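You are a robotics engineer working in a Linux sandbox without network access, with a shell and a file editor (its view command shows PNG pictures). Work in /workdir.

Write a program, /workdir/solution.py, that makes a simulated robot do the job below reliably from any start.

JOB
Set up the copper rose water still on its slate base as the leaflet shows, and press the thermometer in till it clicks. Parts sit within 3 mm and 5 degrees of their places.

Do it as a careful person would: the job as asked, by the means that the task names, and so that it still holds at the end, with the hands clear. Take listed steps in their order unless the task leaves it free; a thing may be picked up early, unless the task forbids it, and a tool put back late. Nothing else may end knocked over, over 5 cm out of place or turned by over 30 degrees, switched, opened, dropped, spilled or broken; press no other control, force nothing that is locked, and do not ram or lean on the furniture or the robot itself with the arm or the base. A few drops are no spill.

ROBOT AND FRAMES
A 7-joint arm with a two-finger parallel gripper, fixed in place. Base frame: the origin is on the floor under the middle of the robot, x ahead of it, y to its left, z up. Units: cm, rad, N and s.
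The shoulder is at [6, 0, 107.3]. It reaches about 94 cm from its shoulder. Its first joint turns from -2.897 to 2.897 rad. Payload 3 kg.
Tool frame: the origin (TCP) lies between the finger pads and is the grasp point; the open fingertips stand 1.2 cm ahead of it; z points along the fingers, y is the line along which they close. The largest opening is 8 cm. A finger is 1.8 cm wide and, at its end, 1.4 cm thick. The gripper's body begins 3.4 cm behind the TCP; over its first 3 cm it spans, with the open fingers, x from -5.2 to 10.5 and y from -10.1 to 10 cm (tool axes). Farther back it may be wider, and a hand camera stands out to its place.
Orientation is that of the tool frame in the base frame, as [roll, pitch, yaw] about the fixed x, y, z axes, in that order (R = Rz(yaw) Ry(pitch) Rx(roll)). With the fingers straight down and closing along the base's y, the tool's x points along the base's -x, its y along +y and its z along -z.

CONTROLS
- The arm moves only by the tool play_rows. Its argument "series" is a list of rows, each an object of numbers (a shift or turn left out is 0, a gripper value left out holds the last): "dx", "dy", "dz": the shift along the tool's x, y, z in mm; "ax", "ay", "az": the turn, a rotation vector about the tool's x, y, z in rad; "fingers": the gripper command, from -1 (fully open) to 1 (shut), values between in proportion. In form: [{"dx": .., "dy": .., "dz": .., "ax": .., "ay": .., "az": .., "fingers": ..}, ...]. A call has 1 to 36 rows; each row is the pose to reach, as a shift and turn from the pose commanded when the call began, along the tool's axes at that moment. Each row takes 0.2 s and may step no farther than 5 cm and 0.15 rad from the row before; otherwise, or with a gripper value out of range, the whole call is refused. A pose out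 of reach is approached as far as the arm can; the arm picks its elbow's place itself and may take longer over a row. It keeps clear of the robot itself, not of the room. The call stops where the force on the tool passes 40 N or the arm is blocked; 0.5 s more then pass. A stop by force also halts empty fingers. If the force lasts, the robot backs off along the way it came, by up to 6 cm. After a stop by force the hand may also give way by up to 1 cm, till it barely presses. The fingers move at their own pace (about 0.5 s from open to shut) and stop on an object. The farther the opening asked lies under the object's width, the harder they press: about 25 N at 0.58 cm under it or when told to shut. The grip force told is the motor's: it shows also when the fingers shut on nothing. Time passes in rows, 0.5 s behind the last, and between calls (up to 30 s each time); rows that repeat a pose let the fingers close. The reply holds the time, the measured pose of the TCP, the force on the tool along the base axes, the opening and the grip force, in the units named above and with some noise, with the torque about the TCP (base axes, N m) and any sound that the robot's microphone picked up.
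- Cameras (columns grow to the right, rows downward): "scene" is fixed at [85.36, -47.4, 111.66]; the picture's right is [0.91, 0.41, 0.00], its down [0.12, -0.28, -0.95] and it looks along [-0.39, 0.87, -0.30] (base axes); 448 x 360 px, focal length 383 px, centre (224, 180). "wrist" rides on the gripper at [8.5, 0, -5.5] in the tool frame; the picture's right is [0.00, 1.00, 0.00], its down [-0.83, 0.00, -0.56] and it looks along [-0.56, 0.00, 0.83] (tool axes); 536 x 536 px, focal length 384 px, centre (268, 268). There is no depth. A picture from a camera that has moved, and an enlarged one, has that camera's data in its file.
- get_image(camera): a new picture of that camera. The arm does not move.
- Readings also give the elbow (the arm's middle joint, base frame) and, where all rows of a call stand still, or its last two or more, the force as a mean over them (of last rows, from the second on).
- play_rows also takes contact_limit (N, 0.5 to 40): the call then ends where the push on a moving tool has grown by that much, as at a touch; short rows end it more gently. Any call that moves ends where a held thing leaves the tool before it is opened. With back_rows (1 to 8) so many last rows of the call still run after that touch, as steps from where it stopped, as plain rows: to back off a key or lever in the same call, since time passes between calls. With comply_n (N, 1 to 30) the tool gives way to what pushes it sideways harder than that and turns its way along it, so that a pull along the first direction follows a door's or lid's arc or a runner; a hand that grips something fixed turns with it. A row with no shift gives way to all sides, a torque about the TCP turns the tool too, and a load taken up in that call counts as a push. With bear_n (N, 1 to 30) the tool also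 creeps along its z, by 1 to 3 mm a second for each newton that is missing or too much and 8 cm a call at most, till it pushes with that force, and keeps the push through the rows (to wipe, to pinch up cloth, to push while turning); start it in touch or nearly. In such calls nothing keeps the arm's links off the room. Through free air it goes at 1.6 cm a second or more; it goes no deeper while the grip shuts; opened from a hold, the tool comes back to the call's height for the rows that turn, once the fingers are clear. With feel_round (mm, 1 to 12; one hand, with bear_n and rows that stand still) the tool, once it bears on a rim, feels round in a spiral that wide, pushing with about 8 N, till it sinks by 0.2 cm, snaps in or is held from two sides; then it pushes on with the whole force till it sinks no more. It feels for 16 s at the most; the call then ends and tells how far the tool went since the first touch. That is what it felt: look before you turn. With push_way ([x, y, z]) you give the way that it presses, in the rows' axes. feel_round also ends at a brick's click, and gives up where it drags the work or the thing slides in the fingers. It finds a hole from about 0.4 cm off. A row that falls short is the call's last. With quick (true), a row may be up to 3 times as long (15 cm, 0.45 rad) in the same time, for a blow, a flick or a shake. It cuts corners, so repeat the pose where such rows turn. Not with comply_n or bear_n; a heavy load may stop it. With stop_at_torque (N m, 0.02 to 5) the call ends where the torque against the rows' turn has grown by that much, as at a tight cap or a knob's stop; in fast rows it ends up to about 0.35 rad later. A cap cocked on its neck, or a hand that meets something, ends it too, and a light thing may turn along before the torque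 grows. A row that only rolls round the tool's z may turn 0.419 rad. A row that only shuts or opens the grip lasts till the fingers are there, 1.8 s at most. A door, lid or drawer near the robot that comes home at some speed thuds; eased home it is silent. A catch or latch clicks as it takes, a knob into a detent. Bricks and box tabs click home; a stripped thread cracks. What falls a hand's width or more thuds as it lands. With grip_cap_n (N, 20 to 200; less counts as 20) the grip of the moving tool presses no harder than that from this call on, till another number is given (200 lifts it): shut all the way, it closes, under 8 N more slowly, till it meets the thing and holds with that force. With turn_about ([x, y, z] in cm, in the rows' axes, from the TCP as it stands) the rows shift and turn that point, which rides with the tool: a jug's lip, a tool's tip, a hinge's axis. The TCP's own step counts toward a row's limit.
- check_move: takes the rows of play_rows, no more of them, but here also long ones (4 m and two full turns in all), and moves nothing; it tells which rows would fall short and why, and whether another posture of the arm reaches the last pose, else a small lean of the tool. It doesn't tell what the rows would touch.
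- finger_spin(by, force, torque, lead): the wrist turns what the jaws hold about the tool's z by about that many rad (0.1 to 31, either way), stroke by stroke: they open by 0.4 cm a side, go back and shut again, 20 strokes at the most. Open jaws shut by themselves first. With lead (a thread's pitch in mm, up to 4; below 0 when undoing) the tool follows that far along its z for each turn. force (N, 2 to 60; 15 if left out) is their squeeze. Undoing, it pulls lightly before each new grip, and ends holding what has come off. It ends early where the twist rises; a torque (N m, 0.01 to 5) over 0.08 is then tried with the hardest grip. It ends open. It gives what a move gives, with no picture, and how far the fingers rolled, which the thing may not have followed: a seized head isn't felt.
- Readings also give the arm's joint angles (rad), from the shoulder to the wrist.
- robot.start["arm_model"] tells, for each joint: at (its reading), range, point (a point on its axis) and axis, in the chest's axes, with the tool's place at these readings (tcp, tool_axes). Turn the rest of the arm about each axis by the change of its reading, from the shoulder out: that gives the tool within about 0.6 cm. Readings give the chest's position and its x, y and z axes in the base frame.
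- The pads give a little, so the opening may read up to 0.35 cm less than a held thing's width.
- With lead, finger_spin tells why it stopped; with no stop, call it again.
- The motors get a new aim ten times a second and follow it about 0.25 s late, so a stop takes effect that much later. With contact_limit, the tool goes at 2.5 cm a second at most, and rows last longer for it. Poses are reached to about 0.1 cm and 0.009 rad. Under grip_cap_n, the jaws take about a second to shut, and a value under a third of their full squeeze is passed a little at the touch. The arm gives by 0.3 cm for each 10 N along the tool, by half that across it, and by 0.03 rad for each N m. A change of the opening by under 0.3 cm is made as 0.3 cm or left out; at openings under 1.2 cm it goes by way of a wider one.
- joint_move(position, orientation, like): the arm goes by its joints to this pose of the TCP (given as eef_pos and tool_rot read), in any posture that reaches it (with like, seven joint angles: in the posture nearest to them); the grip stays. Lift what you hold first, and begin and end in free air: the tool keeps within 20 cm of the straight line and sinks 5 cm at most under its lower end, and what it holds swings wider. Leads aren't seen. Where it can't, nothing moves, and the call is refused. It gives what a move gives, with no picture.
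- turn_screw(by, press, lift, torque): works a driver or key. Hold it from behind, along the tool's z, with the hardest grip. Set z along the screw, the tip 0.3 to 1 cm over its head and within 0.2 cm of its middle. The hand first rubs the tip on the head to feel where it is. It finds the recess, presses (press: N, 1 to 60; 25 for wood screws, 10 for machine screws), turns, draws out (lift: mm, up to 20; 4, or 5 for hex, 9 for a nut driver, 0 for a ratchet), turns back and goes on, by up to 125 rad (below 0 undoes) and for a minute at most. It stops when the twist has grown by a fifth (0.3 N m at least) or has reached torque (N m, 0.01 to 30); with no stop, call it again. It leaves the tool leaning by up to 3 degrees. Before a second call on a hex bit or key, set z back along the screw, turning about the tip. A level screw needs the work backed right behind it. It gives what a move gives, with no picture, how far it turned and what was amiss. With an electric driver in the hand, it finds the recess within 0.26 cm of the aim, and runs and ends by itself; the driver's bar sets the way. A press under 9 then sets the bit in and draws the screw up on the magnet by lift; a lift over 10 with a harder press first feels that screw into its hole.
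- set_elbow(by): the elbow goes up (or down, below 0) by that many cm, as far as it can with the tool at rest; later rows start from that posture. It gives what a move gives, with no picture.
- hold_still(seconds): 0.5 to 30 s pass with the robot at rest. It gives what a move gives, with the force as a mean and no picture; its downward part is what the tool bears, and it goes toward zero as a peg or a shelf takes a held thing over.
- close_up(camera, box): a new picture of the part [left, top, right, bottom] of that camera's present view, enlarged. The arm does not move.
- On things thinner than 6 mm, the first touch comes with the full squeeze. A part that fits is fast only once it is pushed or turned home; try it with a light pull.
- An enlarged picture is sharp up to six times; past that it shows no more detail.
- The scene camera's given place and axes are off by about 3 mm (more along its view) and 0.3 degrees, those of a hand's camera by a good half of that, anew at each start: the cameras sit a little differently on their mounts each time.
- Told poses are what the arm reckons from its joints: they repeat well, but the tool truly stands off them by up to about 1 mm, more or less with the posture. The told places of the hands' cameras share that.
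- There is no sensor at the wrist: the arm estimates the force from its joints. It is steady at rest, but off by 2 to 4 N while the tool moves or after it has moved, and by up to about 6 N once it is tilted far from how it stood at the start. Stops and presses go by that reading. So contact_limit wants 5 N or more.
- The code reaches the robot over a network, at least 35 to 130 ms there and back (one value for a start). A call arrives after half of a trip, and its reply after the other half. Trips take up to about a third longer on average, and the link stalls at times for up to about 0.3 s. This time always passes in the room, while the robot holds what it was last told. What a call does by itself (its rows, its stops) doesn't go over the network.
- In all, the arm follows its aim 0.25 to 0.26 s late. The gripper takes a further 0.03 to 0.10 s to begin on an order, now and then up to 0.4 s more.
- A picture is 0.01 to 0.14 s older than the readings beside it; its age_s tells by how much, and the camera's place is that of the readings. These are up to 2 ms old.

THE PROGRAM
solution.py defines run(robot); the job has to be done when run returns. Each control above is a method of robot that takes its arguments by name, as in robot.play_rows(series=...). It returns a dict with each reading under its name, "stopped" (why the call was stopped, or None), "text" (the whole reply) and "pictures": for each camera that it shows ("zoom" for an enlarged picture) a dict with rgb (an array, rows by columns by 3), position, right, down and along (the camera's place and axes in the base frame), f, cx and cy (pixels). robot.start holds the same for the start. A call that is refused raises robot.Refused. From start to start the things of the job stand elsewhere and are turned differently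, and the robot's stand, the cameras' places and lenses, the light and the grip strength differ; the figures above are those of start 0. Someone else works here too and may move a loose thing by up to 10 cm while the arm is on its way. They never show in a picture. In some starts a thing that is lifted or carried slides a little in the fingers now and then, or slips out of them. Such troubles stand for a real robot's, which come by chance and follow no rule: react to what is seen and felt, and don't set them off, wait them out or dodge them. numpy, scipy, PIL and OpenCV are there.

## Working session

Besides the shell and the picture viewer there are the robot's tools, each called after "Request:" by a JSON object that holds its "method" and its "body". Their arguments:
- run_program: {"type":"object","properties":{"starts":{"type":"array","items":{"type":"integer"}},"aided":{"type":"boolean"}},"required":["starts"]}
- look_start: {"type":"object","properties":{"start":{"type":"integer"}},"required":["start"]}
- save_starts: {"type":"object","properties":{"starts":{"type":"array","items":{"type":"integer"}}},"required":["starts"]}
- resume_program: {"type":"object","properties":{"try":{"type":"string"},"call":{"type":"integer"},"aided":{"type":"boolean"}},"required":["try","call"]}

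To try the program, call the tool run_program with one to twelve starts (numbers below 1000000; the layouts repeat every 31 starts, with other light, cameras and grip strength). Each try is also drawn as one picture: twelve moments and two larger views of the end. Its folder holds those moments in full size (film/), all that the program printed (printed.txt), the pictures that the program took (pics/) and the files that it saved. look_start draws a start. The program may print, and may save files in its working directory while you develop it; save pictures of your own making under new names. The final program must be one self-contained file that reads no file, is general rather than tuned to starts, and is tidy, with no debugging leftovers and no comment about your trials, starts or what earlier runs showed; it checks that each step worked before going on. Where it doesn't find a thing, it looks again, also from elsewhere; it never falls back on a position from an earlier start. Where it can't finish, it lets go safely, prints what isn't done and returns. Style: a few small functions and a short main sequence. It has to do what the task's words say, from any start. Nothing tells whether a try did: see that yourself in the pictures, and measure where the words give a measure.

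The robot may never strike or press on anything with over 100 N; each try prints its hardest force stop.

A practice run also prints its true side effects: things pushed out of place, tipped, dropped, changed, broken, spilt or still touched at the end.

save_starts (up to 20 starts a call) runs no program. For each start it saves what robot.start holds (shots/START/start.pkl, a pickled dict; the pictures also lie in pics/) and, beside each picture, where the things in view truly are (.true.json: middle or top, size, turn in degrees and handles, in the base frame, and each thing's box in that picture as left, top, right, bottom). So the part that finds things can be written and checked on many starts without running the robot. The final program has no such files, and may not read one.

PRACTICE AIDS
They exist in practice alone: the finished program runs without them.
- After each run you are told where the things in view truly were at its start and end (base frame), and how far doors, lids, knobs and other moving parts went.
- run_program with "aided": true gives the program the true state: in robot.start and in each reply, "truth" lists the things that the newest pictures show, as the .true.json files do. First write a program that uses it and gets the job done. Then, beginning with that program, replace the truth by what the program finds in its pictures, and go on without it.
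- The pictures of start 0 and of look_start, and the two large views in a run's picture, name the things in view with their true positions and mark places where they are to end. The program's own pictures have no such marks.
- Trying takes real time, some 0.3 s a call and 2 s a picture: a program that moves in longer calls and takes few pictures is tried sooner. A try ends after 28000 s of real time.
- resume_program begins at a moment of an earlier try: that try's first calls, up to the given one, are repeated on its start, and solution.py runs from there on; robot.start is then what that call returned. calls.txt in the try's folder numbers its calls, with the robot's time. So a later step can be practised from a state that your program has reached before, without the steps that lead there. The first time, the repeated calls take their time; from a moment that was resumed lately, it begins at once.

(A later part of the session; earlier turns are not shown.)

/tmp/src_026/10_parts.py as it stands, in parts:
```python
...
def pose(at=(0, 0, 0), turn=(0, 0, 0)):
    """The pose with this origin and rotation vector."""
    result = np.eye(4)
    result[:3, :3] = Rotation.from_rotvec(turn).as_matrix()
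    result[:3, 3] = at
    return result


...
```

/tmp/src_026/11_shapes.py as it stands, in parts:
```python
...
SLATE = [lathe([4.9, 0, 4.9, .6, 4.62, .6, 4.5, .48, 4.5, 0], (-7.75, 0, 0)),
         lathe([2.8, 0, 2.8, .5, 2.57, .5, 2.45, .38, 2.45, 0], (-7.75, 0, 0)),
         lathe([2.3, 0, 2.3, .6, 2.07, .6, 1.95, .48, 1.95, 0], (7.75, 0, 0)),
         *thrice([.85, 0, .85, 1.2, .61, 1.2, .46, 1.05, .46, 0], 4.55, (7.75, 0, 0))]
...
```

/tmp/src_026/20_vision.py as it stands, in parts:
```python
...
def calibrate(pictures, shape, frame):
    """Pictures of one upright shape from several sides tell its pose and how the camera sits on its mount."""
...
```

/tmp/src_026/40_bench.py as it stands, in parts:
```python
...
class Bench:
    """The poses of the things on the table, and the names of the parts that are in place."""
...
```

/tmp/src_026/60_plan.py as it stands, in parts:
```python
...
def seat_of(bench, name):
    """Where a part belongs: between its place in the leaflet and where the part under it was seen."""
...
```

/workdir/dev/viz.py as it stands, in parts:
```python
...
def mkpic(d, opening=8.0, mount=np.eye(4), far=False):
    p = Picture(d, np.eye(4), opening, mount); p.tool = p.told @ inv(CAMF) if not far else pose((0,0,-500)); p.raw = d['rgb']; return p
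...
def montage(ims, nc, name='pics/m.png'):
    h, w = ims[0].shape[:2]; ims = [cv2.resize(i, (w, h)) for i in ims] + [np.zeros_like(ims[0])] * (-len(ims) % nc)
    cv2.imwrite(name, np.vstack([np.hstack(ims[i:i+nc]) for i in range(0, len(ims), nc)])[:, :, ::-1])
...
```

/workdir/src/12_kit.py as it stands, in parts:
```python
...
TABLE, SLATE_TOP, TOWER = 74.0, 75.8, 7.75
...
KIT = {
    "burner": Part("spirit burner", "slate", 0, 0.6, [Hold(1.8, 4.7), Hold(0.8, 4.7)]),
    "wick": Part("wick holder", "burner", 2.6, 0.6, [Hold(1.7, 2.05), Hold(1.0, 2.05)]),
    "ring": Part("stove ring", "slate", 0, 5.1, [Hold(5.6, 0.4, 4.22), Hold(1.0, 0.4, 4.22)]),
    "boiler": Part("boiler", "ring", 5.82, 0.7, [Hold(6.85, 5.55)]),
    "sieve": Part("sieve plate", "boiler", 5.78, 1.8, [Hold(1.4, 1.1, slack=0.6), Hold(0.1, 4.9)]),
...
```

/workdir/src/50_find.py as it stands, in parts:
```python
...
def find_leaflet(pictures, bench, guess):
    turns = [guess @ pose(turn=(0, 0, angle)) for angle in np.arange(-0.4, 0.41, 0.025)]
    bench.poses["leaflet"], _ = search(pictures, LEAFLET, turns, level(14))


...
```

Request:
{"method": "run_program", "body": {"starts": [113,114,115,117,120,121]}}

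```text
start 113: the program ran to its end; ended at 5763 s after 1541 calls; force stops 0; side effects: none; picture: runs/026_start113/film.png
truly, at the start (base frame, cm): spirit burner middle [28.3, 53.9, 75.6], turned -175.0 degrees; wick holder middle [33.1, 31.0, 77.7], turned -45.0 degrees; stove ring middle [13.5, 66.6, 77.3], turned 61.0 degrees; copper boiler middle [33.1, 63.2, 77.8], turned -42.0 degrees; sieve plate middle [23.2, 35.5, 74.9], turned 129.0 degrees; copper column middle [23.0, 77.6, 77.1], turned 63.0 degrees; petal basket middle [18.5, 43.3, 76.8], turned 81.0 degrees; copper helmet middle [38.4, 81.8, 77.1], turned -152.0 degrees; rose water bottle middle [71.4, 12.3, 77.4], turned -139.0 degrees; steel funnel middle [28.5, 40.8, 76.0], turned -27.0 degrees; tripod middle [59.3, 2.6, 80.2], turned -47.0 degrees; cooler pot middle [59.4, 19.7, 77.9], turned -36.0 degrees; cooling coil middle [51.1, 12.8, 79.7], turned 76.0 degrees; cooler lid middle [76.1, 20.6, 75.1], turned 160.0 degrees; swan neck pipe middle [40.5, 32.0, 78.5], turned -45.0 degrees; dial thermometer middle [77.9, 8.3, 75.3], turned -21.0 degrees
truly, at the end (base frame, cm): stove ring middle [42.6, 44.8, 79.1], turned 32.0 degrees; copper boiler middle [42.6, 44.8, 85.4], turned -56.0 degrees; copper column middle [42.6, 44.8, 91.3], turned 32.0 degrees; copper helmet middle [42.6, 44.9, 96.5], turned 72.0 degrees; rose water bottle middle [53.6, 33.9, 79.2], turned -65.0 degrees; steel funnel middle [53.6, 33.8, 83.1], turned 47.0 degrees; tripod middle [53.2, 33.9, 82.0], turned 75.0 degrees; cooler pot middle [53.6, 33.9, 91.1], turned -51.0 degrees; cooling coil middle [53.6, 33.9, 91.9], turned 90.0 degrees; cooler lid middle [53.6, 33.9, 95.5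], turned 175.0 degrees; swan neck pipe middle [37.4, 35.3, 75.1], turned -45.0 degrees; dial thermometer middle [77.9, 8.3, 75.3], turned -21.0 degrees; slate base middle [47.9, 39.5, 75.5], turned -45.0 degrees
swan neck pipe: it slipped out of the fingers
swan neck pipe: it is nowhere to be seen
swan neck pipe: it is nowhere to be seen
swan neck pipe: it is nowhere to be seen
swan neck pipe: it is nowhere to be seen
swan neck pipe: it is nowhere to be seen
swan neck pipe: it is nowhere to be seen
swan neck pipe: it is nowhere to be seen
swan neck pipe: it is nowhere to be seen
swan neck pipe: there is no way to grip it
swan neck pipe: it is nowhere to be seen
swan neck pipe: it is nowhere to be seen
swan neck pipe: it is nowhere to be seen
Stopped: the swan neck pipe could not be fitted. Not fitted: swan neck pipe, thermometer

start 114: the program ran to its end; ended at 605 s after 327 calls; force stops 0; side effects: none; picture: runs/026_start114/film.png
truly, at the start (base frame, cm): spirit burner middle [13.0, 49.8, 75.6], turned 60.0 degrees; wick holder middle [26.0, 38.1, 77.7], turned -45.0 degrees; stove ring middle [20.7, 57.3, 77.3], turned -37.0 degrees; copper boiler middle [26.6, 85.1, 77.8], turned 114.0 degrees; sieve plate middle [19.7, 42.4, 74.9], turned -70.0 degrees; copper column middle [15.5, 68.6, 77.1], turned -5.0 degrees; petal basket middle [8.3, 60.5, 76.8], turned -119.0 degrees; copper helmet middle [1.3, 72.7, 77.1], turned -172.0 degrees; rose water bottle middle [39.8, 24.3, 77.4], turned -158.0 degrees; steel funnel middle [56.5, 50.0, 76.0], turned 119.0 degrees; tripod middle [66.2, 35.9, 80.2], turned -128.0 degrees; cooler pot middle [50.9, 22.0, 77.9], turned 30.0 degrees; cooling coil middle [34.8, 29.2, 80.3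], turned -45.0 degrees; cooler lid middle [59.3, 8.7, 75.1], turned -123.0 degrees; swan neck pipe middle [33.4, 39.1, 78.5], turned -45.0 degrees; dial thermometer middle [44.5, 10.0, 75.3], turned 108.0 degrees
truly, at the end (base frame, cm): stove ring middle [35.5, 51.9, 79.1], turned -54.0 degrees; copper boiler middle [35.6, 51.9, 85.4], turned -50.0 degrees; copper column middle [35.6, 51.9, 91.3], turned -20.0 degrees; copper helmet middle [35.7, 51.9, 96.5], turned 158.0 degrees; rose water bottle middle [46.5, 41.0, 79.2], turned -53.0 degrees; steel funnel middle [46.5, 40.9, 83.1], turned 134.0 degrees; tripod middle [46.9, 41.2, 82.0], turned -45.0 degrees; cooler pot middle [46.5, 41.0, 91.1], turned 75.0 degrees; cooling coil middle [46.5, 41.0, 91.9], turned -45.0 degrees; cooler lid middle [46.5, 41.0, 95.5], turned -79.0 degrees; swan neck pipe middle [41.1, 46.5, 100.2], turned -45.0 degrees; dial thermometer middle [41.1, 46.5, 104.4], turned 153.0 degrees; slate base middle [40.9, 46.5, 75.5], turned -45.0 degrees

start 115: the program ran to its end; ended at 736 s after 391 calls; force stops 1, the hardest at 40 N; side effects: none; picture: runs/026_start115/film.png
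truly, at the start (base frame, cm): spirit burner middle [6.9, 57.2, 75.6], turned 79.0 degrees; wick holder middle [22.5, 41.6, 77.7], turned -45.0 degrees; stove ring middle [18.1, 66.1, 77.3], turned -149.0 degrees; copper boiler middle [29.4, 77.1, 77.8], turned -41.0 degrees; sieve plate middle [38.1, 70.9, 74.9], turned -81.0 degrees; copper column middle [16.2, 79.1, 77.1], turned -144.0 degrees; petal basket middle [-0.8, 62.9, 76.8], turned 61.0 degrees; copper helmet middle [3.8, 76.5, 77.1], turned -90.0 degrees; rose water bottle middle [49.3, 29.7, 77.4], turned 31.0 degrees; steel funnel middle [15.5, 45.2, 76.0], turned 156.0 degrees; tripod middle [74.7, 42.8, 80.2], turned 42.0 degrees; cooler pot middle [57.2, 51.1, 77.9], turned -81.0 degrees; cooling coil middle [48.9, 61.8, 79.7], turned 71.0 degrees; cooler lid middle [57.3, 24.9, 75.1], turned -132.0 degrees; swan neck pipe middle [29.9, 42.6, 78.5], turned -45.0 degrees; dial thermometer middle [59.0, 15.1, 75.3], turned -104.0 degrees
truly, at the end (base frame, cm): stove ring middle [32.0, 55.4, 79.1], turned -165.0 degrees; copper boiler middle [32.0, 55.4, 85.4], turned -127.0 degrees; copper column middle [32.1, 55.4, 91.3], turned -156.0 degrees; copper helmet middle [32.1, 55.3, 96.5], turned -126.0 degrees; rose water bottle middle [43.0, 44.5, 79.2], turned 75.0 degrees; steel funnel middle [42.9, 44.4, 83.1], turned 174.0 degrees; tripod middle [42.6, 44.5, 82.0], turned 75.0 degrees; cooler pot middle [43.0, 44.5, 91.1], turned -7.0 degrees; cooling coil middle [43.1, 44.5, 91.9], turned 57.0 degrees; cooler lid middle [43.1, 44.5, 95.5], turned -104.0 degrees; swan neck pipe middle [37.6, 49.9, 100.2], turned -44.0 degrees; dial thermometer middle [37.6, 49.9, 104.4], turned -60.0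 degrees; slate base middle [37.3, 50.1, 75.5], turned -45.0 degrees
boiler: it slipped out of the fingers
column: it slipped out of the fingers
petal basket: it slipped out of the fingers

start 117: the program ran to its end; ended at 618 s after 323 calls; force stops 0; side effects: none; picture: runs/026_start117/film.png
truly, at the start (base frame, cm): spirit burner middle [9.0, 47.4, 75.6], turned -60.0 degrees; wick holder middle [26.0, 38.0, 77.7], turned -45.0 degrees; stove ring middle [21.2, 59.3, 77.3], turned -52.0 degrees; copper boiler middle [31.7, 69.3, 77.8], turned 110.0 degrees; sieve plate middle [42.7, 62.6, 74.9], turned 145.0 degrees; copper column middle [9.3, 79.9, 77.1], turned -23.0 degrees; petal basket middle [1.2, 55.2, 76.8], turned -130.0 degrees; copper helmet middle [6.9, 65.5, 77.1], turned 118.0 degrees; rose water bottle middle [54.8, 26.2, 77.4], turned -7.0 degrees; steel funnel middle [15.5, 42.5, 76.0], turned 151.0 degrees; tripod middle [63.7, 17.9, 80.2], turned -45.0 degrees; cooler pot middle [61.2, 33.9, 77.9], turned 48.0 degrees; cooling coil middle [45.6, 23.0, 79.7], turned -168.0 degrees; cooler lid middle [77.7, 29.5, 75.1], turned -51.0 degrees; swan neck pipe middle [33.4, 39.1, 78.5], turned -45.0 degrees; dial thermometer middle [48.4, 6.1, 75.3], turned 0.0 degrees
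truly, at the end (base frame, cm): stove ring middle [35.7, 51.9, 79.1], turned -68.0 degrees; copper boiler middle [35.7, 51.9, 85.4], turned 110.0 degrees; copper column middle [35.8, 51.9, 91.3], turned -144.0 degrees; copper helmet middle [35.8, 51.8, 96.5], turned 96.0 degrees; rose water bottle middle [46.6, 40.9, 79.2], turned -82.0 degrees; steel funnel middle [46.5, 40.9, 83.1], turned 150.0 degrees; tripod middle [46.9, 41.2, 82.0], turned -45.0 degrees; cooler pot middle [46.7, 40.9, 91.1], turned 19.0 degrees; cooling coil middle [46.7, 40.9, 91.9], turned -153.0 degrees; cooler lid middle [46.7, 40.9, 95.5], turned -18.0 degrees; swan neck pipe middle [41.2, 46.4, 100.2], turned -45.0 degrees; dial thermometer middle [41.2, 46.4, 104.4], turned 44.0 degrees; slate base middle [40.9, 46.5, 75.5], turned -45.0 degrees

start 120: the program ran to its end; ended at 1375 s after 605 calls; force stops 0; side effects: none; picture: runs/026_start120/film.png
truly, at the start (base frame, cm): spirit burner middle [19.6, 28.7, 75.6], turned -102.0 degrees; wick holder middle [22.5, 34.5, 77.7], turned -45.0 degrees; stove ring middle [15.4, 57.2, 77.3], turned -43.0 degrees; copper boiler middle [25.4, 64.7, 77.8], turned -45.0 degrees; sieve plate middle [16.5, 44.8, 74.9], turned 144.0 degrees; copper column middle [23.4, 81.9, 77.1], turned -94.0 degrees; petal basket middle [9.1, 49.0, 76.8], turned 180.0 degrees; copper helmet middle [6.9, 63.6, 77.1], turned 143.0 degrees; rose water bottle middle [42.3, 16.1, 77.4], turned 16.0 degrees; steel funnel middle [32.2, 16.5, 76.0], turned -75.0 degrees; tripod middle [68.3, 26.1, 80.2], turned 13.0 degrees; cooler pot middle [53.2, 5.1, 77.9], turned 154.0 degrees; cooling coil middle [28.1, 24.3, 79.7],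 turned -78.0 degrees; cooler lid middle [60.2, 15.4, 75.1], turned 161.0 degrees; swan neck pipe middle [29.9, 35.6, 78.5], turned -45.0 degrees; dial thermometer middle [53.8, 24.8, 75.3], turned 115.0 degrees
truly, at the end (base frame, cm): 
helmet: it slipped out of the fingers
bottle: it does not sit in its place
thermometer: it is not where it was
thermometer: there is no way to grip it
thermometer: there is no way to grip it
thermometer: there is no way to grip it
thermometer: there is no way to grip it
thermometer: there is no way to grip it
thermometer: there is no way to grip it
Stopped: the thermometer could not be fitted. Not fitted: thermometer

start 121: the program ran to its end; ended at 627 s after 328 calls; force stops 0; side effects: none; picture: runs/026_start121/film.png
truly, at the start (base frame, cm): spirit burner middle [3.6, 61.1, 75.6], turned -142.0 degrees; wick holder middle [29.5, 41.6, 77.7], turned -45.0 degrees; stove ring middle [48.2, 65.6, 77.3], turned 130.0 degrees; copper boiler middle [21.2, 61.7, 77.8], turned 135.0 degrees; sieve plate middle [13.9, 53.1, 74.9], turned -113.0 degrees; copper column middle [40.7, 75.3, 77.1], turned -159.0 degrees; petal basket middle [21.7, 76.4, 76.8], turned -46.0 degrees; copper helmet middle [5.3, 72.4, 77.1], turned 170.0 degrees; rose water bottle middle [58.5, 11.1, 77.4], turned -163.0 degrees; steel funnel middle [22.5, 46.6, 76.0], turned -81.0 degrees; tripod middle [76.2, 33.9, 80.2], turned 142.0 degrees; cooler pot middle [57.9, 25.0, 77.9], turned 30.0 degrees; cooling coil middle [42.6, 23.2, 79.7], turned -129.0 degrees; cooler lid middle [69.2, 45.7, 75.1], turned -128.0 degrees; swan neck pipe middle [37.0, 42.7, 78.5], turned -45.0 degrees; dial thermometer middle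 [51.4, 18.5, 75.3], turned -134.0 degrees
truly, at the end (base frame, cm): stove ring middle [39.1, 55.5, 79.1], turned 129.0 degrees; copper boiler middle [39.1, 55.5, 85.4], turned 118.0 degrees; copper column middle [39.1, 55.5, 91.3], turned 68.0 degrees; copper helmet middle [39.1, 55.4, 96.5], turned 145.0 degrees; rose water bottle middle [50.1, 44.5, 79.2], turned -118.0 degrees; steel funnel middle [50.0, 44.4, 83.1], turned -50.0 degrees; tripod middle [50.1, 44.0, 82.0], turned -165.0 degrees; cooler pot middle [50.1, 44.5, 91.1], turned 59.0 degrees; cooling coil middle [50.1, 44.5, 91.9], turned -113.0 degrees; cooler lid middle [50.1, 44.5, 95.5], turned -9.0 degrees; swan neck pipe middle [44.5, 49.9, 100.2], turned -45.0 degrees; dial thermometer middle [44.5, 49.9, 104.4], turned -103.0 degrees; slate base middle [44.4, 50.1, 75.5], turned -45.0 degrees
```

View /workdir/runs/026_start113/film.png

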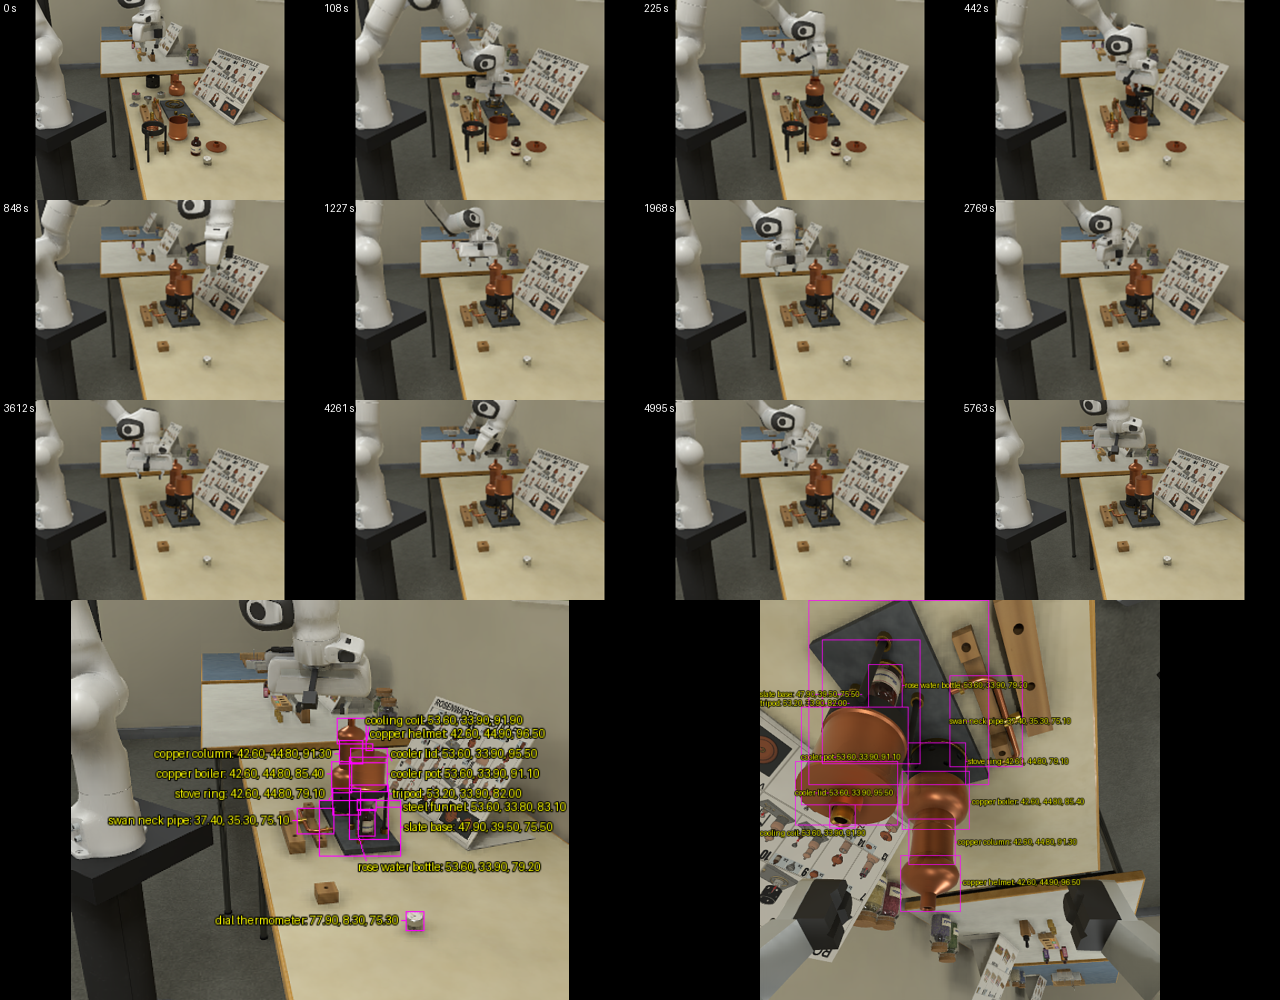

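```bash
cd /workdir; ls runs/026_start113 | head; ls runs/026_start113/pics | wc -l; head -5 runs/026_start113/calls.txt | cut -c1-300; grep -n -i "left the tool\|heard" runs/026_start113/calls.txt | cut -c1-250 | head; grep -n -i "stopped" runs/026_start115/calls.txt | cut -c1-250 | head -20; df -h /workdir | tail -1
```

```text
calls.txt
film
film.png
pics
printed.txt
solution.py
1350
1 2.8 s play_rows
2 2.9 s get_image
3 5.0 s play_rows
4 5.1 s get_image
5 10.7 s play_rows
/dev/vda        252G  4.8G   77G   6% /
```

```bash
cd /workdir && sed -n 270,345p runs/026_start113/calls.txt | tr '\n' ';'; ls runs/026_start113/pics | sed -n 150,260p | grep png | tr '\n' ' '; cat dev/load.py; cat dev/viz.py; cat runs/026_start113/pics/$(ls runs/026_start113/pics | grep json | sed -n 100p)
```

```text
270 525.5 s play_rows;271 525.6 s close_up;272 527.1 s play_rows;273 529.1 s play_rows;274 530.3 s play_rows;275 532.4 s play_rows;276 533.8 s play_rows;277 533.9 s close_up;278 538.1 s play_rows;279 538.2 s close_up;280 540.2 s play_rows;281 542.5 s play_rows;282 545.7 s play_rows;283 546.7 s play_rows;284 548.7 s play_rows;285 548.8 s close_up;286 551.0 s play_rows;287 551.1 s get_image;288 556.6 s play_rows;289 556.7 s close_up;290 558.3 s play_rows;291 560.1 s play_rows;292 561.3 s play_rows;293 563.3 s play_rows;294 564.7 s play_rows;295 565.7 s play_rows;296 567.7 s play_rows;297 570.4 s play_rows;298 570.5 s get_image;299 574.2 s play_rows;300 574.3 s get_image;301 579.4 s play_rows;302 579.5 s get_image;303 583.2 s play_rows;304 583.3 s get_image;305 586.8 s play_rows;306 586.9 s get_image;307 615.2 s play_rows;308 615.4 s get_image;309 619.3 s play_rows;310 619.4 s get_image;311 622.9 s play_rows;312 623.0 s get_image;313 652.8 s play_rows;314 652.9 s get_image;315 656.4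 s play_rows;316 656.5 s get_image;317 660.0 s play_rows;318 660.1 s get_image;319 687.5 s play_rows;320 687.6 s get_image;321 691.1 s play_rows;322 691.2 s get_image;323 694.7 s play_rows;324 694.8 s get_image;325 723.1 s play_rows;326 724.0 s set_elbow;327 724.2 s get_image;328 727.6 s play_rows;329 728.5 s set_elbow;330 728.7 s get_image;331 732.2 s play_rows;332 732.3 s get_image;333 759.8 s play_rows;334 760.7 s set_elbow;335 760.9 s get_image;336 764.3 s play_rows;337 765.2 s set_elbow;338 765.4 s get_image;339 768.8 s play_rows;340 769.7 s set_elbow;341 769.9 s get_image;342 799.8 s play_rows;343 800.9 s play_rows;344 801.8 s set_elbow;345 801.9 s get_image;1090_wrist.png 1092_wrist.png 1094_wrist.png 1096_wrist.png 1098_wrist.png 1100_wrist.png 1102_wrist.png 1104_wrist.png 1106_wrist.png 1108_wrist.png 1110_wrist.png 1113_wrist.png 1117_wrist.png 1119_wrist.png 1121_wrist.png 1123_wrist.png 1125_wrist.png 1127_wrist.png 1129_wrist.png 1131_wrist.png 1133_wrist.png 1135_wrist.png 1137_wrist.png 1139_wrist.png 113_zoom.png 1141_wrist.png 1143_wrist.png 1145_wrist.png 1147_wrist.png 1149_wrist.png 1151_wrist.png 1153_wrist.png 1155_wrist.png 1158_wrist.png 115_zoom.png 1160_wrist.png 1162_wrist.png 1164_wrist.png 1166_wrist.png 1168_wrist.png 1170_wrist.png 1172_wrist.png 1174_wrist.png 1176_wrist.png 1178_wrist.png 1180_wrist.png 1182_wrist.png 1184_wrist.png 1186_wrist.png 1188_wrist.png 1190_wrist.png 1192_wrist.png 1194_wrist.png 1196_wrist.png 1199_wrist.png 1201_wrist.png import glob as _g
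for _f in sorted(_g.glob('/workdir/src/*.py')) + ['/workdir/dev/viz.py']:
    exec(compile(open(_f).read(), _f, 'exec'))
import pickle, time, glob, json
np.set_printoptions(precision=3, suppress=True, linewidth=200)
LONG = dict(zip(['burner','wick','ring','boiler','sieve','column','basket','helmet','bottle','funnel','tripod','pot','coil','lid','pipe','thermometer'],
 ['spirit burner','wick holder','stove ring','copper boiler','sieve plate','copper column','petal basket','copper helmet','rose water bottle','steel funnel','tripod','cooler pot','cooling coil','cooler lid','swan neck pipe','dial thermometer']))
def true_pose(x):
    c = np.array([*x['centre'][:2], x['foot_top_z'][0]]); a = np.radians(x['yaw'])
    F = pose(c, (0, 0, a))
    if x['name'] == 'tripod': F = F @ pose((0, -0.47, 0))
    return F
CAMF = np.eye(4); CAMF[:3] = np.column_stack([[0,1,0],[-0.8266,0,-0.5628],[-0.5628,0,0.8266],[8.5,0,-5.5]])
def mkpic(d, opening=8.0, mount=np.eye(4), far=False):
    p = Picture(d, np.eye(4), opening, mount); p.tool = p.told @ inv(CAMF) if not far else pose((0,0,-500)); p.raw = d['rgb']; return p
def draw(pic, items, size=None, up=1):
    im = np.ascontiguousarray(getattr(pic, 'raw', pic.rgb.astype(np.uint8))).copy()
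    if up != 1: im = cv2.resize(im, None, fx=up, fy=up, interpolation=cv2.INTER_CUBIC)
    for it in items:
        shape, F = it[:2]; col = it[2] if len(it) > 2 else (0, 255, 255)
        P, N = outline(pic, shape, F, it[3] if len(it) > 3 else ())
        for u in (pic.pixels(apply(F, P)) + .5) * up - .5:
            cv2.circle(im, (int(u[0]*16), int(u[1]*16)), 16, col, -1, cv2.LINE_AA, 4)
    return im if size is None else cv2.resize(im, size, interpolation=cv2.INTER_AREA)
def montage(ims, nc, name='pics/m.png'):
    h, w = ims[0].shape[:2]; ims = [cv2.resize(i, (w, h)) for i in ims] + [np.zeros_like(ims[0])] * (-len(ims) % nc)
    cv2.imwrite(name, np.vstack([np.hstack(ims[i:i+nc]) for i in range(0, len(ims), nc)])[:, :, ::-1])
def load_run(d):
    """returns the call log of a run; pic(e) makes the Picture of an entry"""
    L = pickle.load(open(d + '/log.pkl', 'rb'))
    files = sorted((f for f in glob.glob(d + '/pics/*.png') if int(f.split('/')[-1].split('_')[0]) > 0), key=lambda f: int(f.split('/')[-1].split('_')[0]))
    P = [e for e in L if 'pic' in e]
    for e, f in zip(P, files[len(files) - len(P):]): e['file'] = f
    return L
def pic(e, mount=np.eye(4)):
    f = e['file']
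    d = dict(e['pic'], rgb=cv2.imread(f)[:, :, ::-1].copy()); st = e['state']
    p = Picture(d, pose(st['eef_pos'], Rotation.from_euler('xyz', st['tool_rot']).as_rotvec()), st['grip_width'], mount); p.raw = d['rgb']
    return p
def truth_of(e): 
    t = {x['name']: x for x in e['truth']}
    return {n: true_pose(t[l]) for n, l in LONG.items() if l in t}
{"position": [30.07, 26.14, 102.65], "right": [-0.8156, 0.5787, 0.0052], "down": [0.5229, 0.7331, 0.4349], "along": [0.2478, 0.3575, -0.9004], "f": 383.7, "cx": 268.0, "cy": 268.0, "age_s": 0.016}
```

View /workdir/runs/026_start120/film.png

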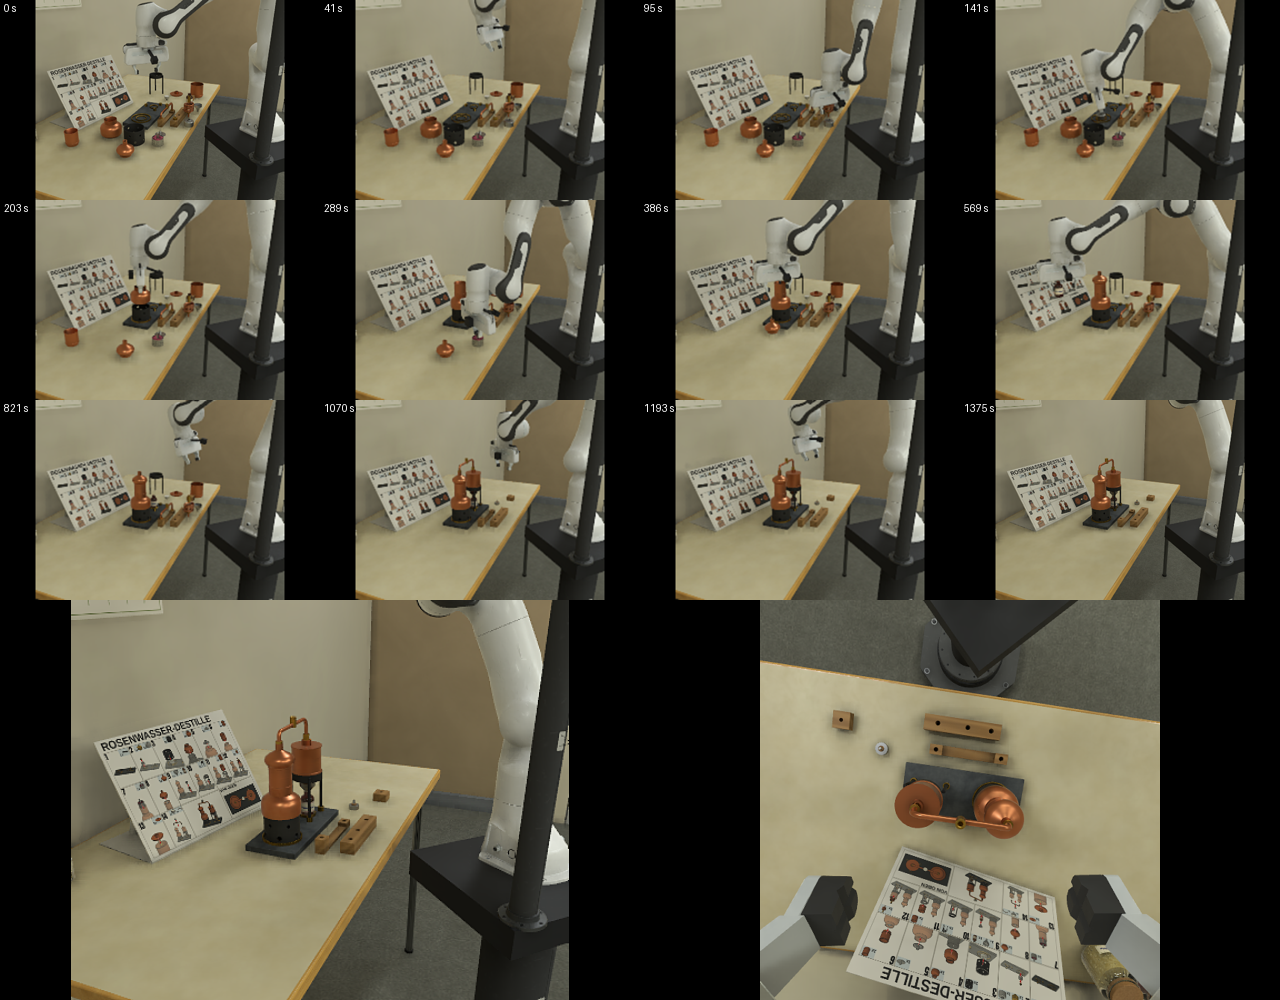

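```bash
cd /workdir && cat > dev/mont.py <<'E'
"""mont.py run a b [ncols] [size]: montage of the program's pictures number a..b"""
import sys, glob, cv2, numpy as np
d = 'runs/' + sys.argv[1]; a, b = int(sys.argv[2]), int(sys.argv[3]); nc = int(sys.argv[4]) if len(sys.argv) > 4 else 5; s = int(sys.argv[5]) if len(sys.argv) > 5 else 260
fs = sorted((int(f.split('/')[-1].split('_')[0]), f) for f in glob.glob(d + '/pics/*.png'))
ims = []
for n, f in fs:
    if a <= n <= b:
        im = cv2.resize(cv2.imread(f), (s, s), interpolation=cv2.INTER_AREA); cv2.putText(im, str(n), (3, 16), 0, .55, (0, 255, 255), 2); ims.append(im)
ims += [0 * ims[0]] * (-len(ims) % nc)
cv2.imwrite('pics/m.png', np.vstack([np.hstack(ims[i:i + nc]) for i in range(0, len(ims), nc)])); print(len(ims))
E
grep -n close_up runs/026_start120/calls.txt | cut -d: -f2 | cut -d' ' -f1,2 | tr '\n' ';'; echo; ls runs/026_start120/pics | grep zoom.png | sort -n | tr '\n' ' '
```

```text
34 94.8;40 102.9;42 108.9;47 116.2;52 126.5;58 134.7;60 139.3;64 144.4;69 151.0;74 161.9;80 169.8;82 173.0;88 184.5;92 192.3;98 200.2;100 203.3;105 210.8;109 220.6;115 228.3;117 232.6;123 242.1;127 251.4;133 259.4;135 265.3;141 274.4;145 284.3;151 292.4;153 296.6;159 308.3;163 317.6;169 325.3;194 410.5;200 418.7;202 423.1;208 432.6;212 442.3;218 450.5;220 454.5;224 460.9;229 468.4;302 723.9;308 731.9;310 735.1;329 777.4;335 785.7;338 796.5;342 802.7;346 808.4;351 815.9;355 825.6;361 833.5;363 838.4;369 847.7;373 857.1;379 865.3;381 869.1;386 882.9;392 896.9;396 907.3;402 915.1;404 919.4;409 927.2;413 935.6;419 943.6;421 947.5;427 961.3;431 971.1;437 979.4;439 983.7;445 994.2;449 1002.1;455 1010.3;457 1013.7;462 1021.9;466 1034.9;
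044_zoom.png 051_zoom.png 054_zoom.png 060_zoom.png 066_zoom.png 073_zoom.png 075_zoom.png 080_zoom.png 086_zoom.png 092_zoom.png 098_zoom.png 101_zoom.png 108_zoom.png 113_zoom.png 119_zoom.png 122_zoom.png 127_zoom.png 132_zoom.png 138_zoom.png 141_zoom.png 147_zoom.png 152_zoom.png 159_zoom.png 161_zoom.png 168_zoom.png 172_zoom.png 179_zoom.png 181_zoom.png 188_zoom.png 192_zoom.png 199_zoom.png 227_zoom.png 233_zoom.png 235_zoom.png 242_zoom.png 246_zoom.png 252_zoom.png 254_zoom.png 259_zoom.png 264_zoom.png 343_zoom.png 349_zoom.png 352_zoom.png 372_zoom.png 378_zoom.png 381_zoom.png 385_zoom.png 389_zoom.png 394_zoom.png 399_zoom.png 405_zoom.png 407_zoom.png 413_zoom.png 417_zoom.png 424_zoom.png 426_zoom.png 431_zoom.png 437_zoom.png 441_zoom.png 448_zoom.png 450_zoom.png 455_zoom.png 459_zoom.png 465_zoom.png 467_zoom.png 474_zoom.png 478_zoom.png 484_zoom.png 486_zoom.png 492_zoom.png 496_zoom.png 502_zoom.png 505_zoom.png 510_zoom.png 514_zoom.png 
```

```bash
cd /workdir && python3 dev/mont.py 026_start120 505 545 5 256; cp pics/m.png pics/m1.png;  python3 dev/mont.py 026_start120 246 275 5 256; sed -n 462,480p runs/026_start120/calls.txt | tr '\n' ';'
```

```text
20
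10
462 1021.9 s close_up;463 1028.7 s play_rows;464 1028.9 s get_image;465 1034.8 s play_rows;466 1034.9 s close_up;467 1036.0 s play_rows;468 1037.9 s play_rows;469 1040.4 s play_rows;470 1040.5 s get_image;471 1044.2 s play_rows;472 1044.3 s get_image;473 1049.2 s play_rows;474 1049.5 s get_image;475 1052.9 s play_rows;476 1053.0 s get_image;477 1056.5 s play_rows;478 1056.5 s get_image;479 1062.7 s play_rows;480 1062.8 s get_image;
```

View /workdir/pics/m1.png

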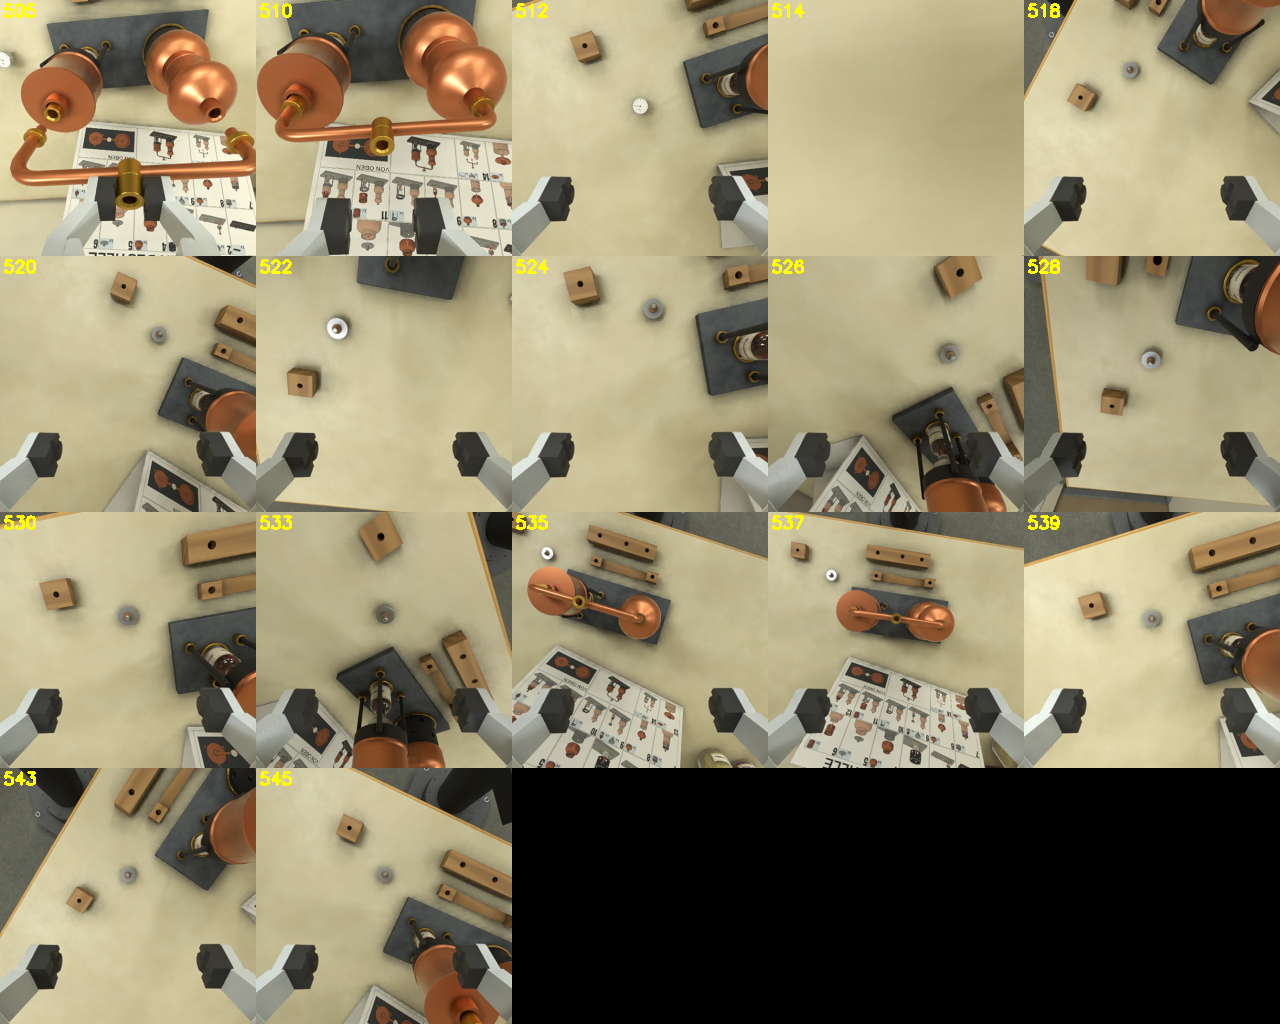

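View /workdir/pics/m.png

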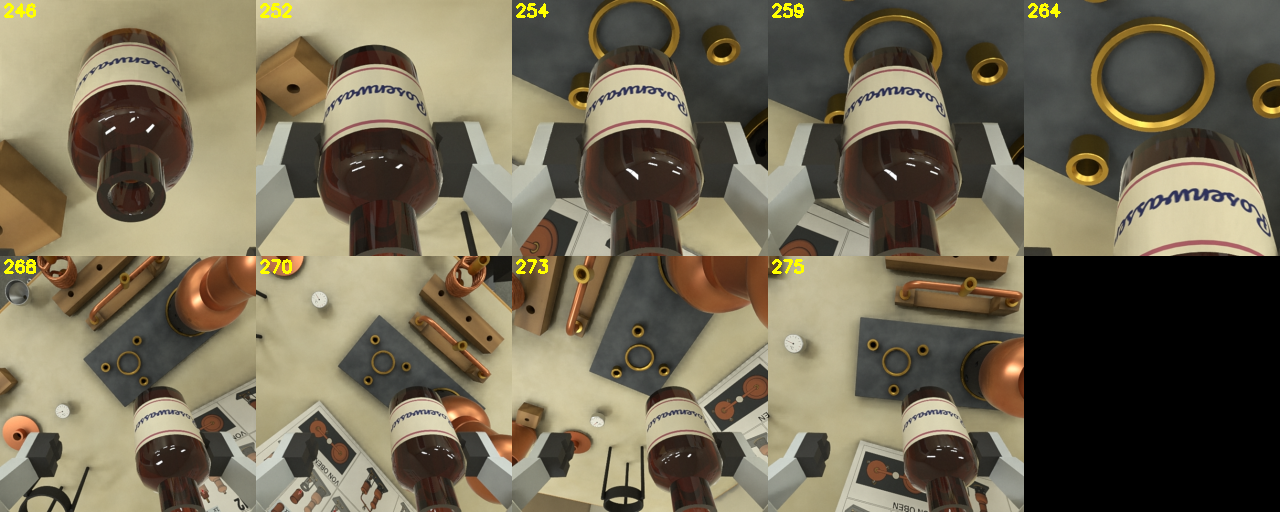

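```bash
cd /workdir && python3 dev/mont.py 026_start120 276 345 8 160; sed -n 212,236p runs/026_start120/calls.txt | tr '\n' ';'; cp pics/m.png pics/m1.png; python3 - <<'E'
import cv2, numpy as np
ims=[cv2.imread('/workdir/runs/026_start120/pics/%s.png'%n) for n in ('259_zoom','270_wrist')]
cv2.imwrite('/workdir/pics/m.png', np.hstack([cv2.resize(i,(536,536)) for i in ims]))
E
```

```text
32
212 442.3 s close_up;213 443.9 s play_rows;214 445.7 s play_rows;215 447.1 s play_rows;216 449.1 s play_rows;217 450.4 s play_rows;218 450.5 s close_up;219 454.4 s play_rows;220 454.5 s close_up;221 456.7 s play_rows;222 459.4 s play_rows;223 460.8 s play_rows;224 460.9 s close_up;225 462.4 s play_rows;226 465.4 s play_rows;227 466.3 s play_rows;228 468.3 s play_rows;229 468.4 s close_up;230 469.4 s play_rows;231 471.4 s play_rows;232 475.1 s play_rows;233 475.1 s get_image;234 478.8 s play_rows;235 478.9 s get_image;236 483.8 s play_rows;
```

View /workdir/pics/m1.png

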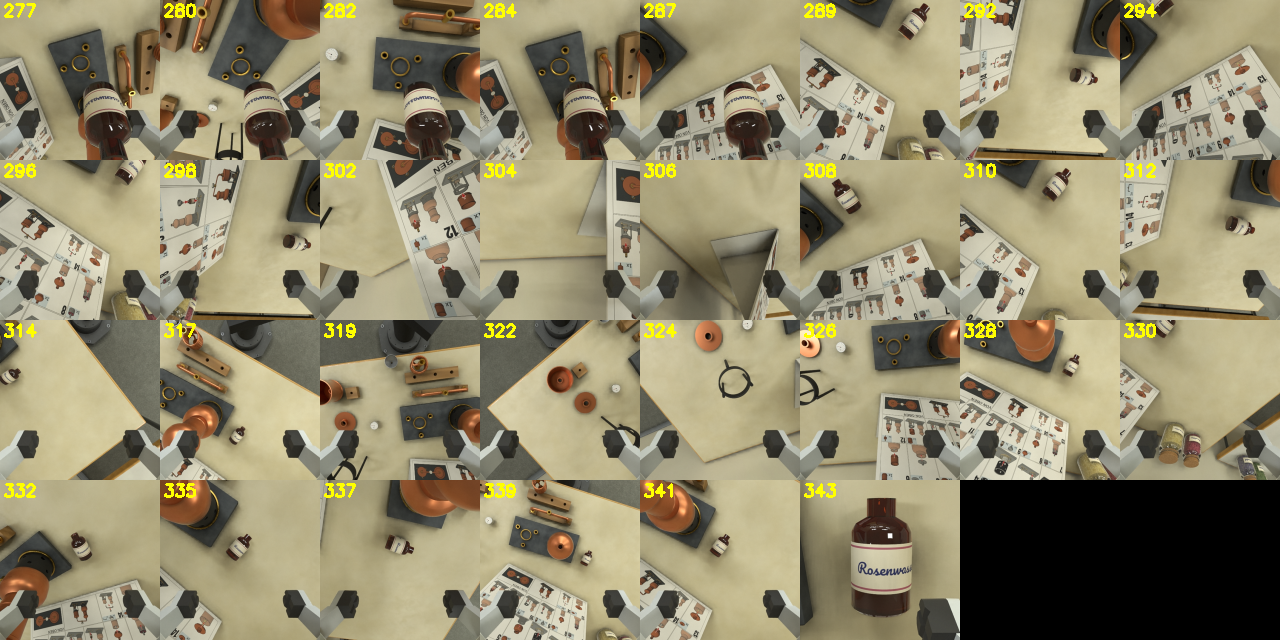

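View /workdir/pics/m.png

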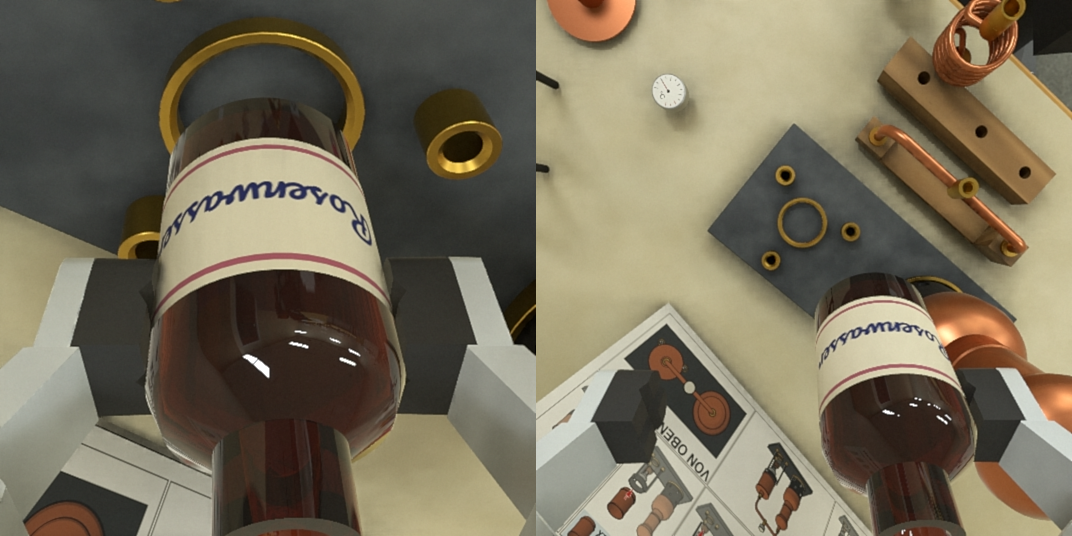

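```bash
cd /workdir && cat > dev/un.py <<'E'
"""offline helpers for unaided runs (pictures + json only)"""
exec(open('/workdir/dev/load.py').read())
def pics_of(run):
    fs = sorted((int(f.split('/')[-1].split('_')[0]), f) for f in glob.glob('/workdir/runs/%s/pics/*.png' % run))
    calls = [l.split() for l in open('/workdir/runs/%s/calls.txt' % run)]
    cs = [int(c[0]) for c in calls if c[3] in ('get_image', 'close_up')]
    fs = [f for n, f in fs if n > 0]
    return dict(zip(cs, fs[len(fs) - len(cs):]))
def upic(f, mount=np.eye(4), opening=8.0):
    d = json.load(open(f[:-4] + '.json')); d['rgb'] = cv2.imread(f)[:, :, ::-1].copy()
    return mkpic(d, opening, mount)
def ubench(run, xy, yaw=-45, upto='pipe'):
    P = pics_of(run); cs = sorted(P)
    guess = pose((*xy, SLATE_TOP), (0, 0, np.radians(yaw))) @ pose((0.25, 0, 0))
    b = Bench(); b.poses['slate'], mount = calibrate([upic(P[c]) for c in cs[2:6]], SLATE, guess)
    b.poses['leaflet'] = b.poses['slate'] @ pose((0, 24, -1.8))
    find_leaflet([upic(P[c], mount) for c in cs[6:14]], b, b.poses['leaflet'])
    for n in KIT:
        if n == upto: break
        b.poses[n] = seat_of(b, n); b.done.append(n)
    return P, b, mount
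E
cat > /tmp/a.py <<'E'
exec(open('/workdir/dev/un.py').read())
P, b, mount = ubench('026_start113', (47.9, 39.5))
print(b.poses['slate'][:3,3], mount[:3,3])
cs = [c for c in sorted(P) if 286 <= c <= 325]
print(cs)
montage([cv2.putText(cv2.resize(upic(P[c]).raw, (400, 400)), str(c), (3, 20), 0, .7, (255,255,0), 2) for c in cs[:9]], 3)
E
python3 /tmp/a.py
```

```text
[48.134 39.288 75.799] [ 0.09  -0.08  -0.199]
[287, 289, 298, 300, 302, 304, 306, 308, 310, 312, 314, 316, 318, 320, 322, 324]
```

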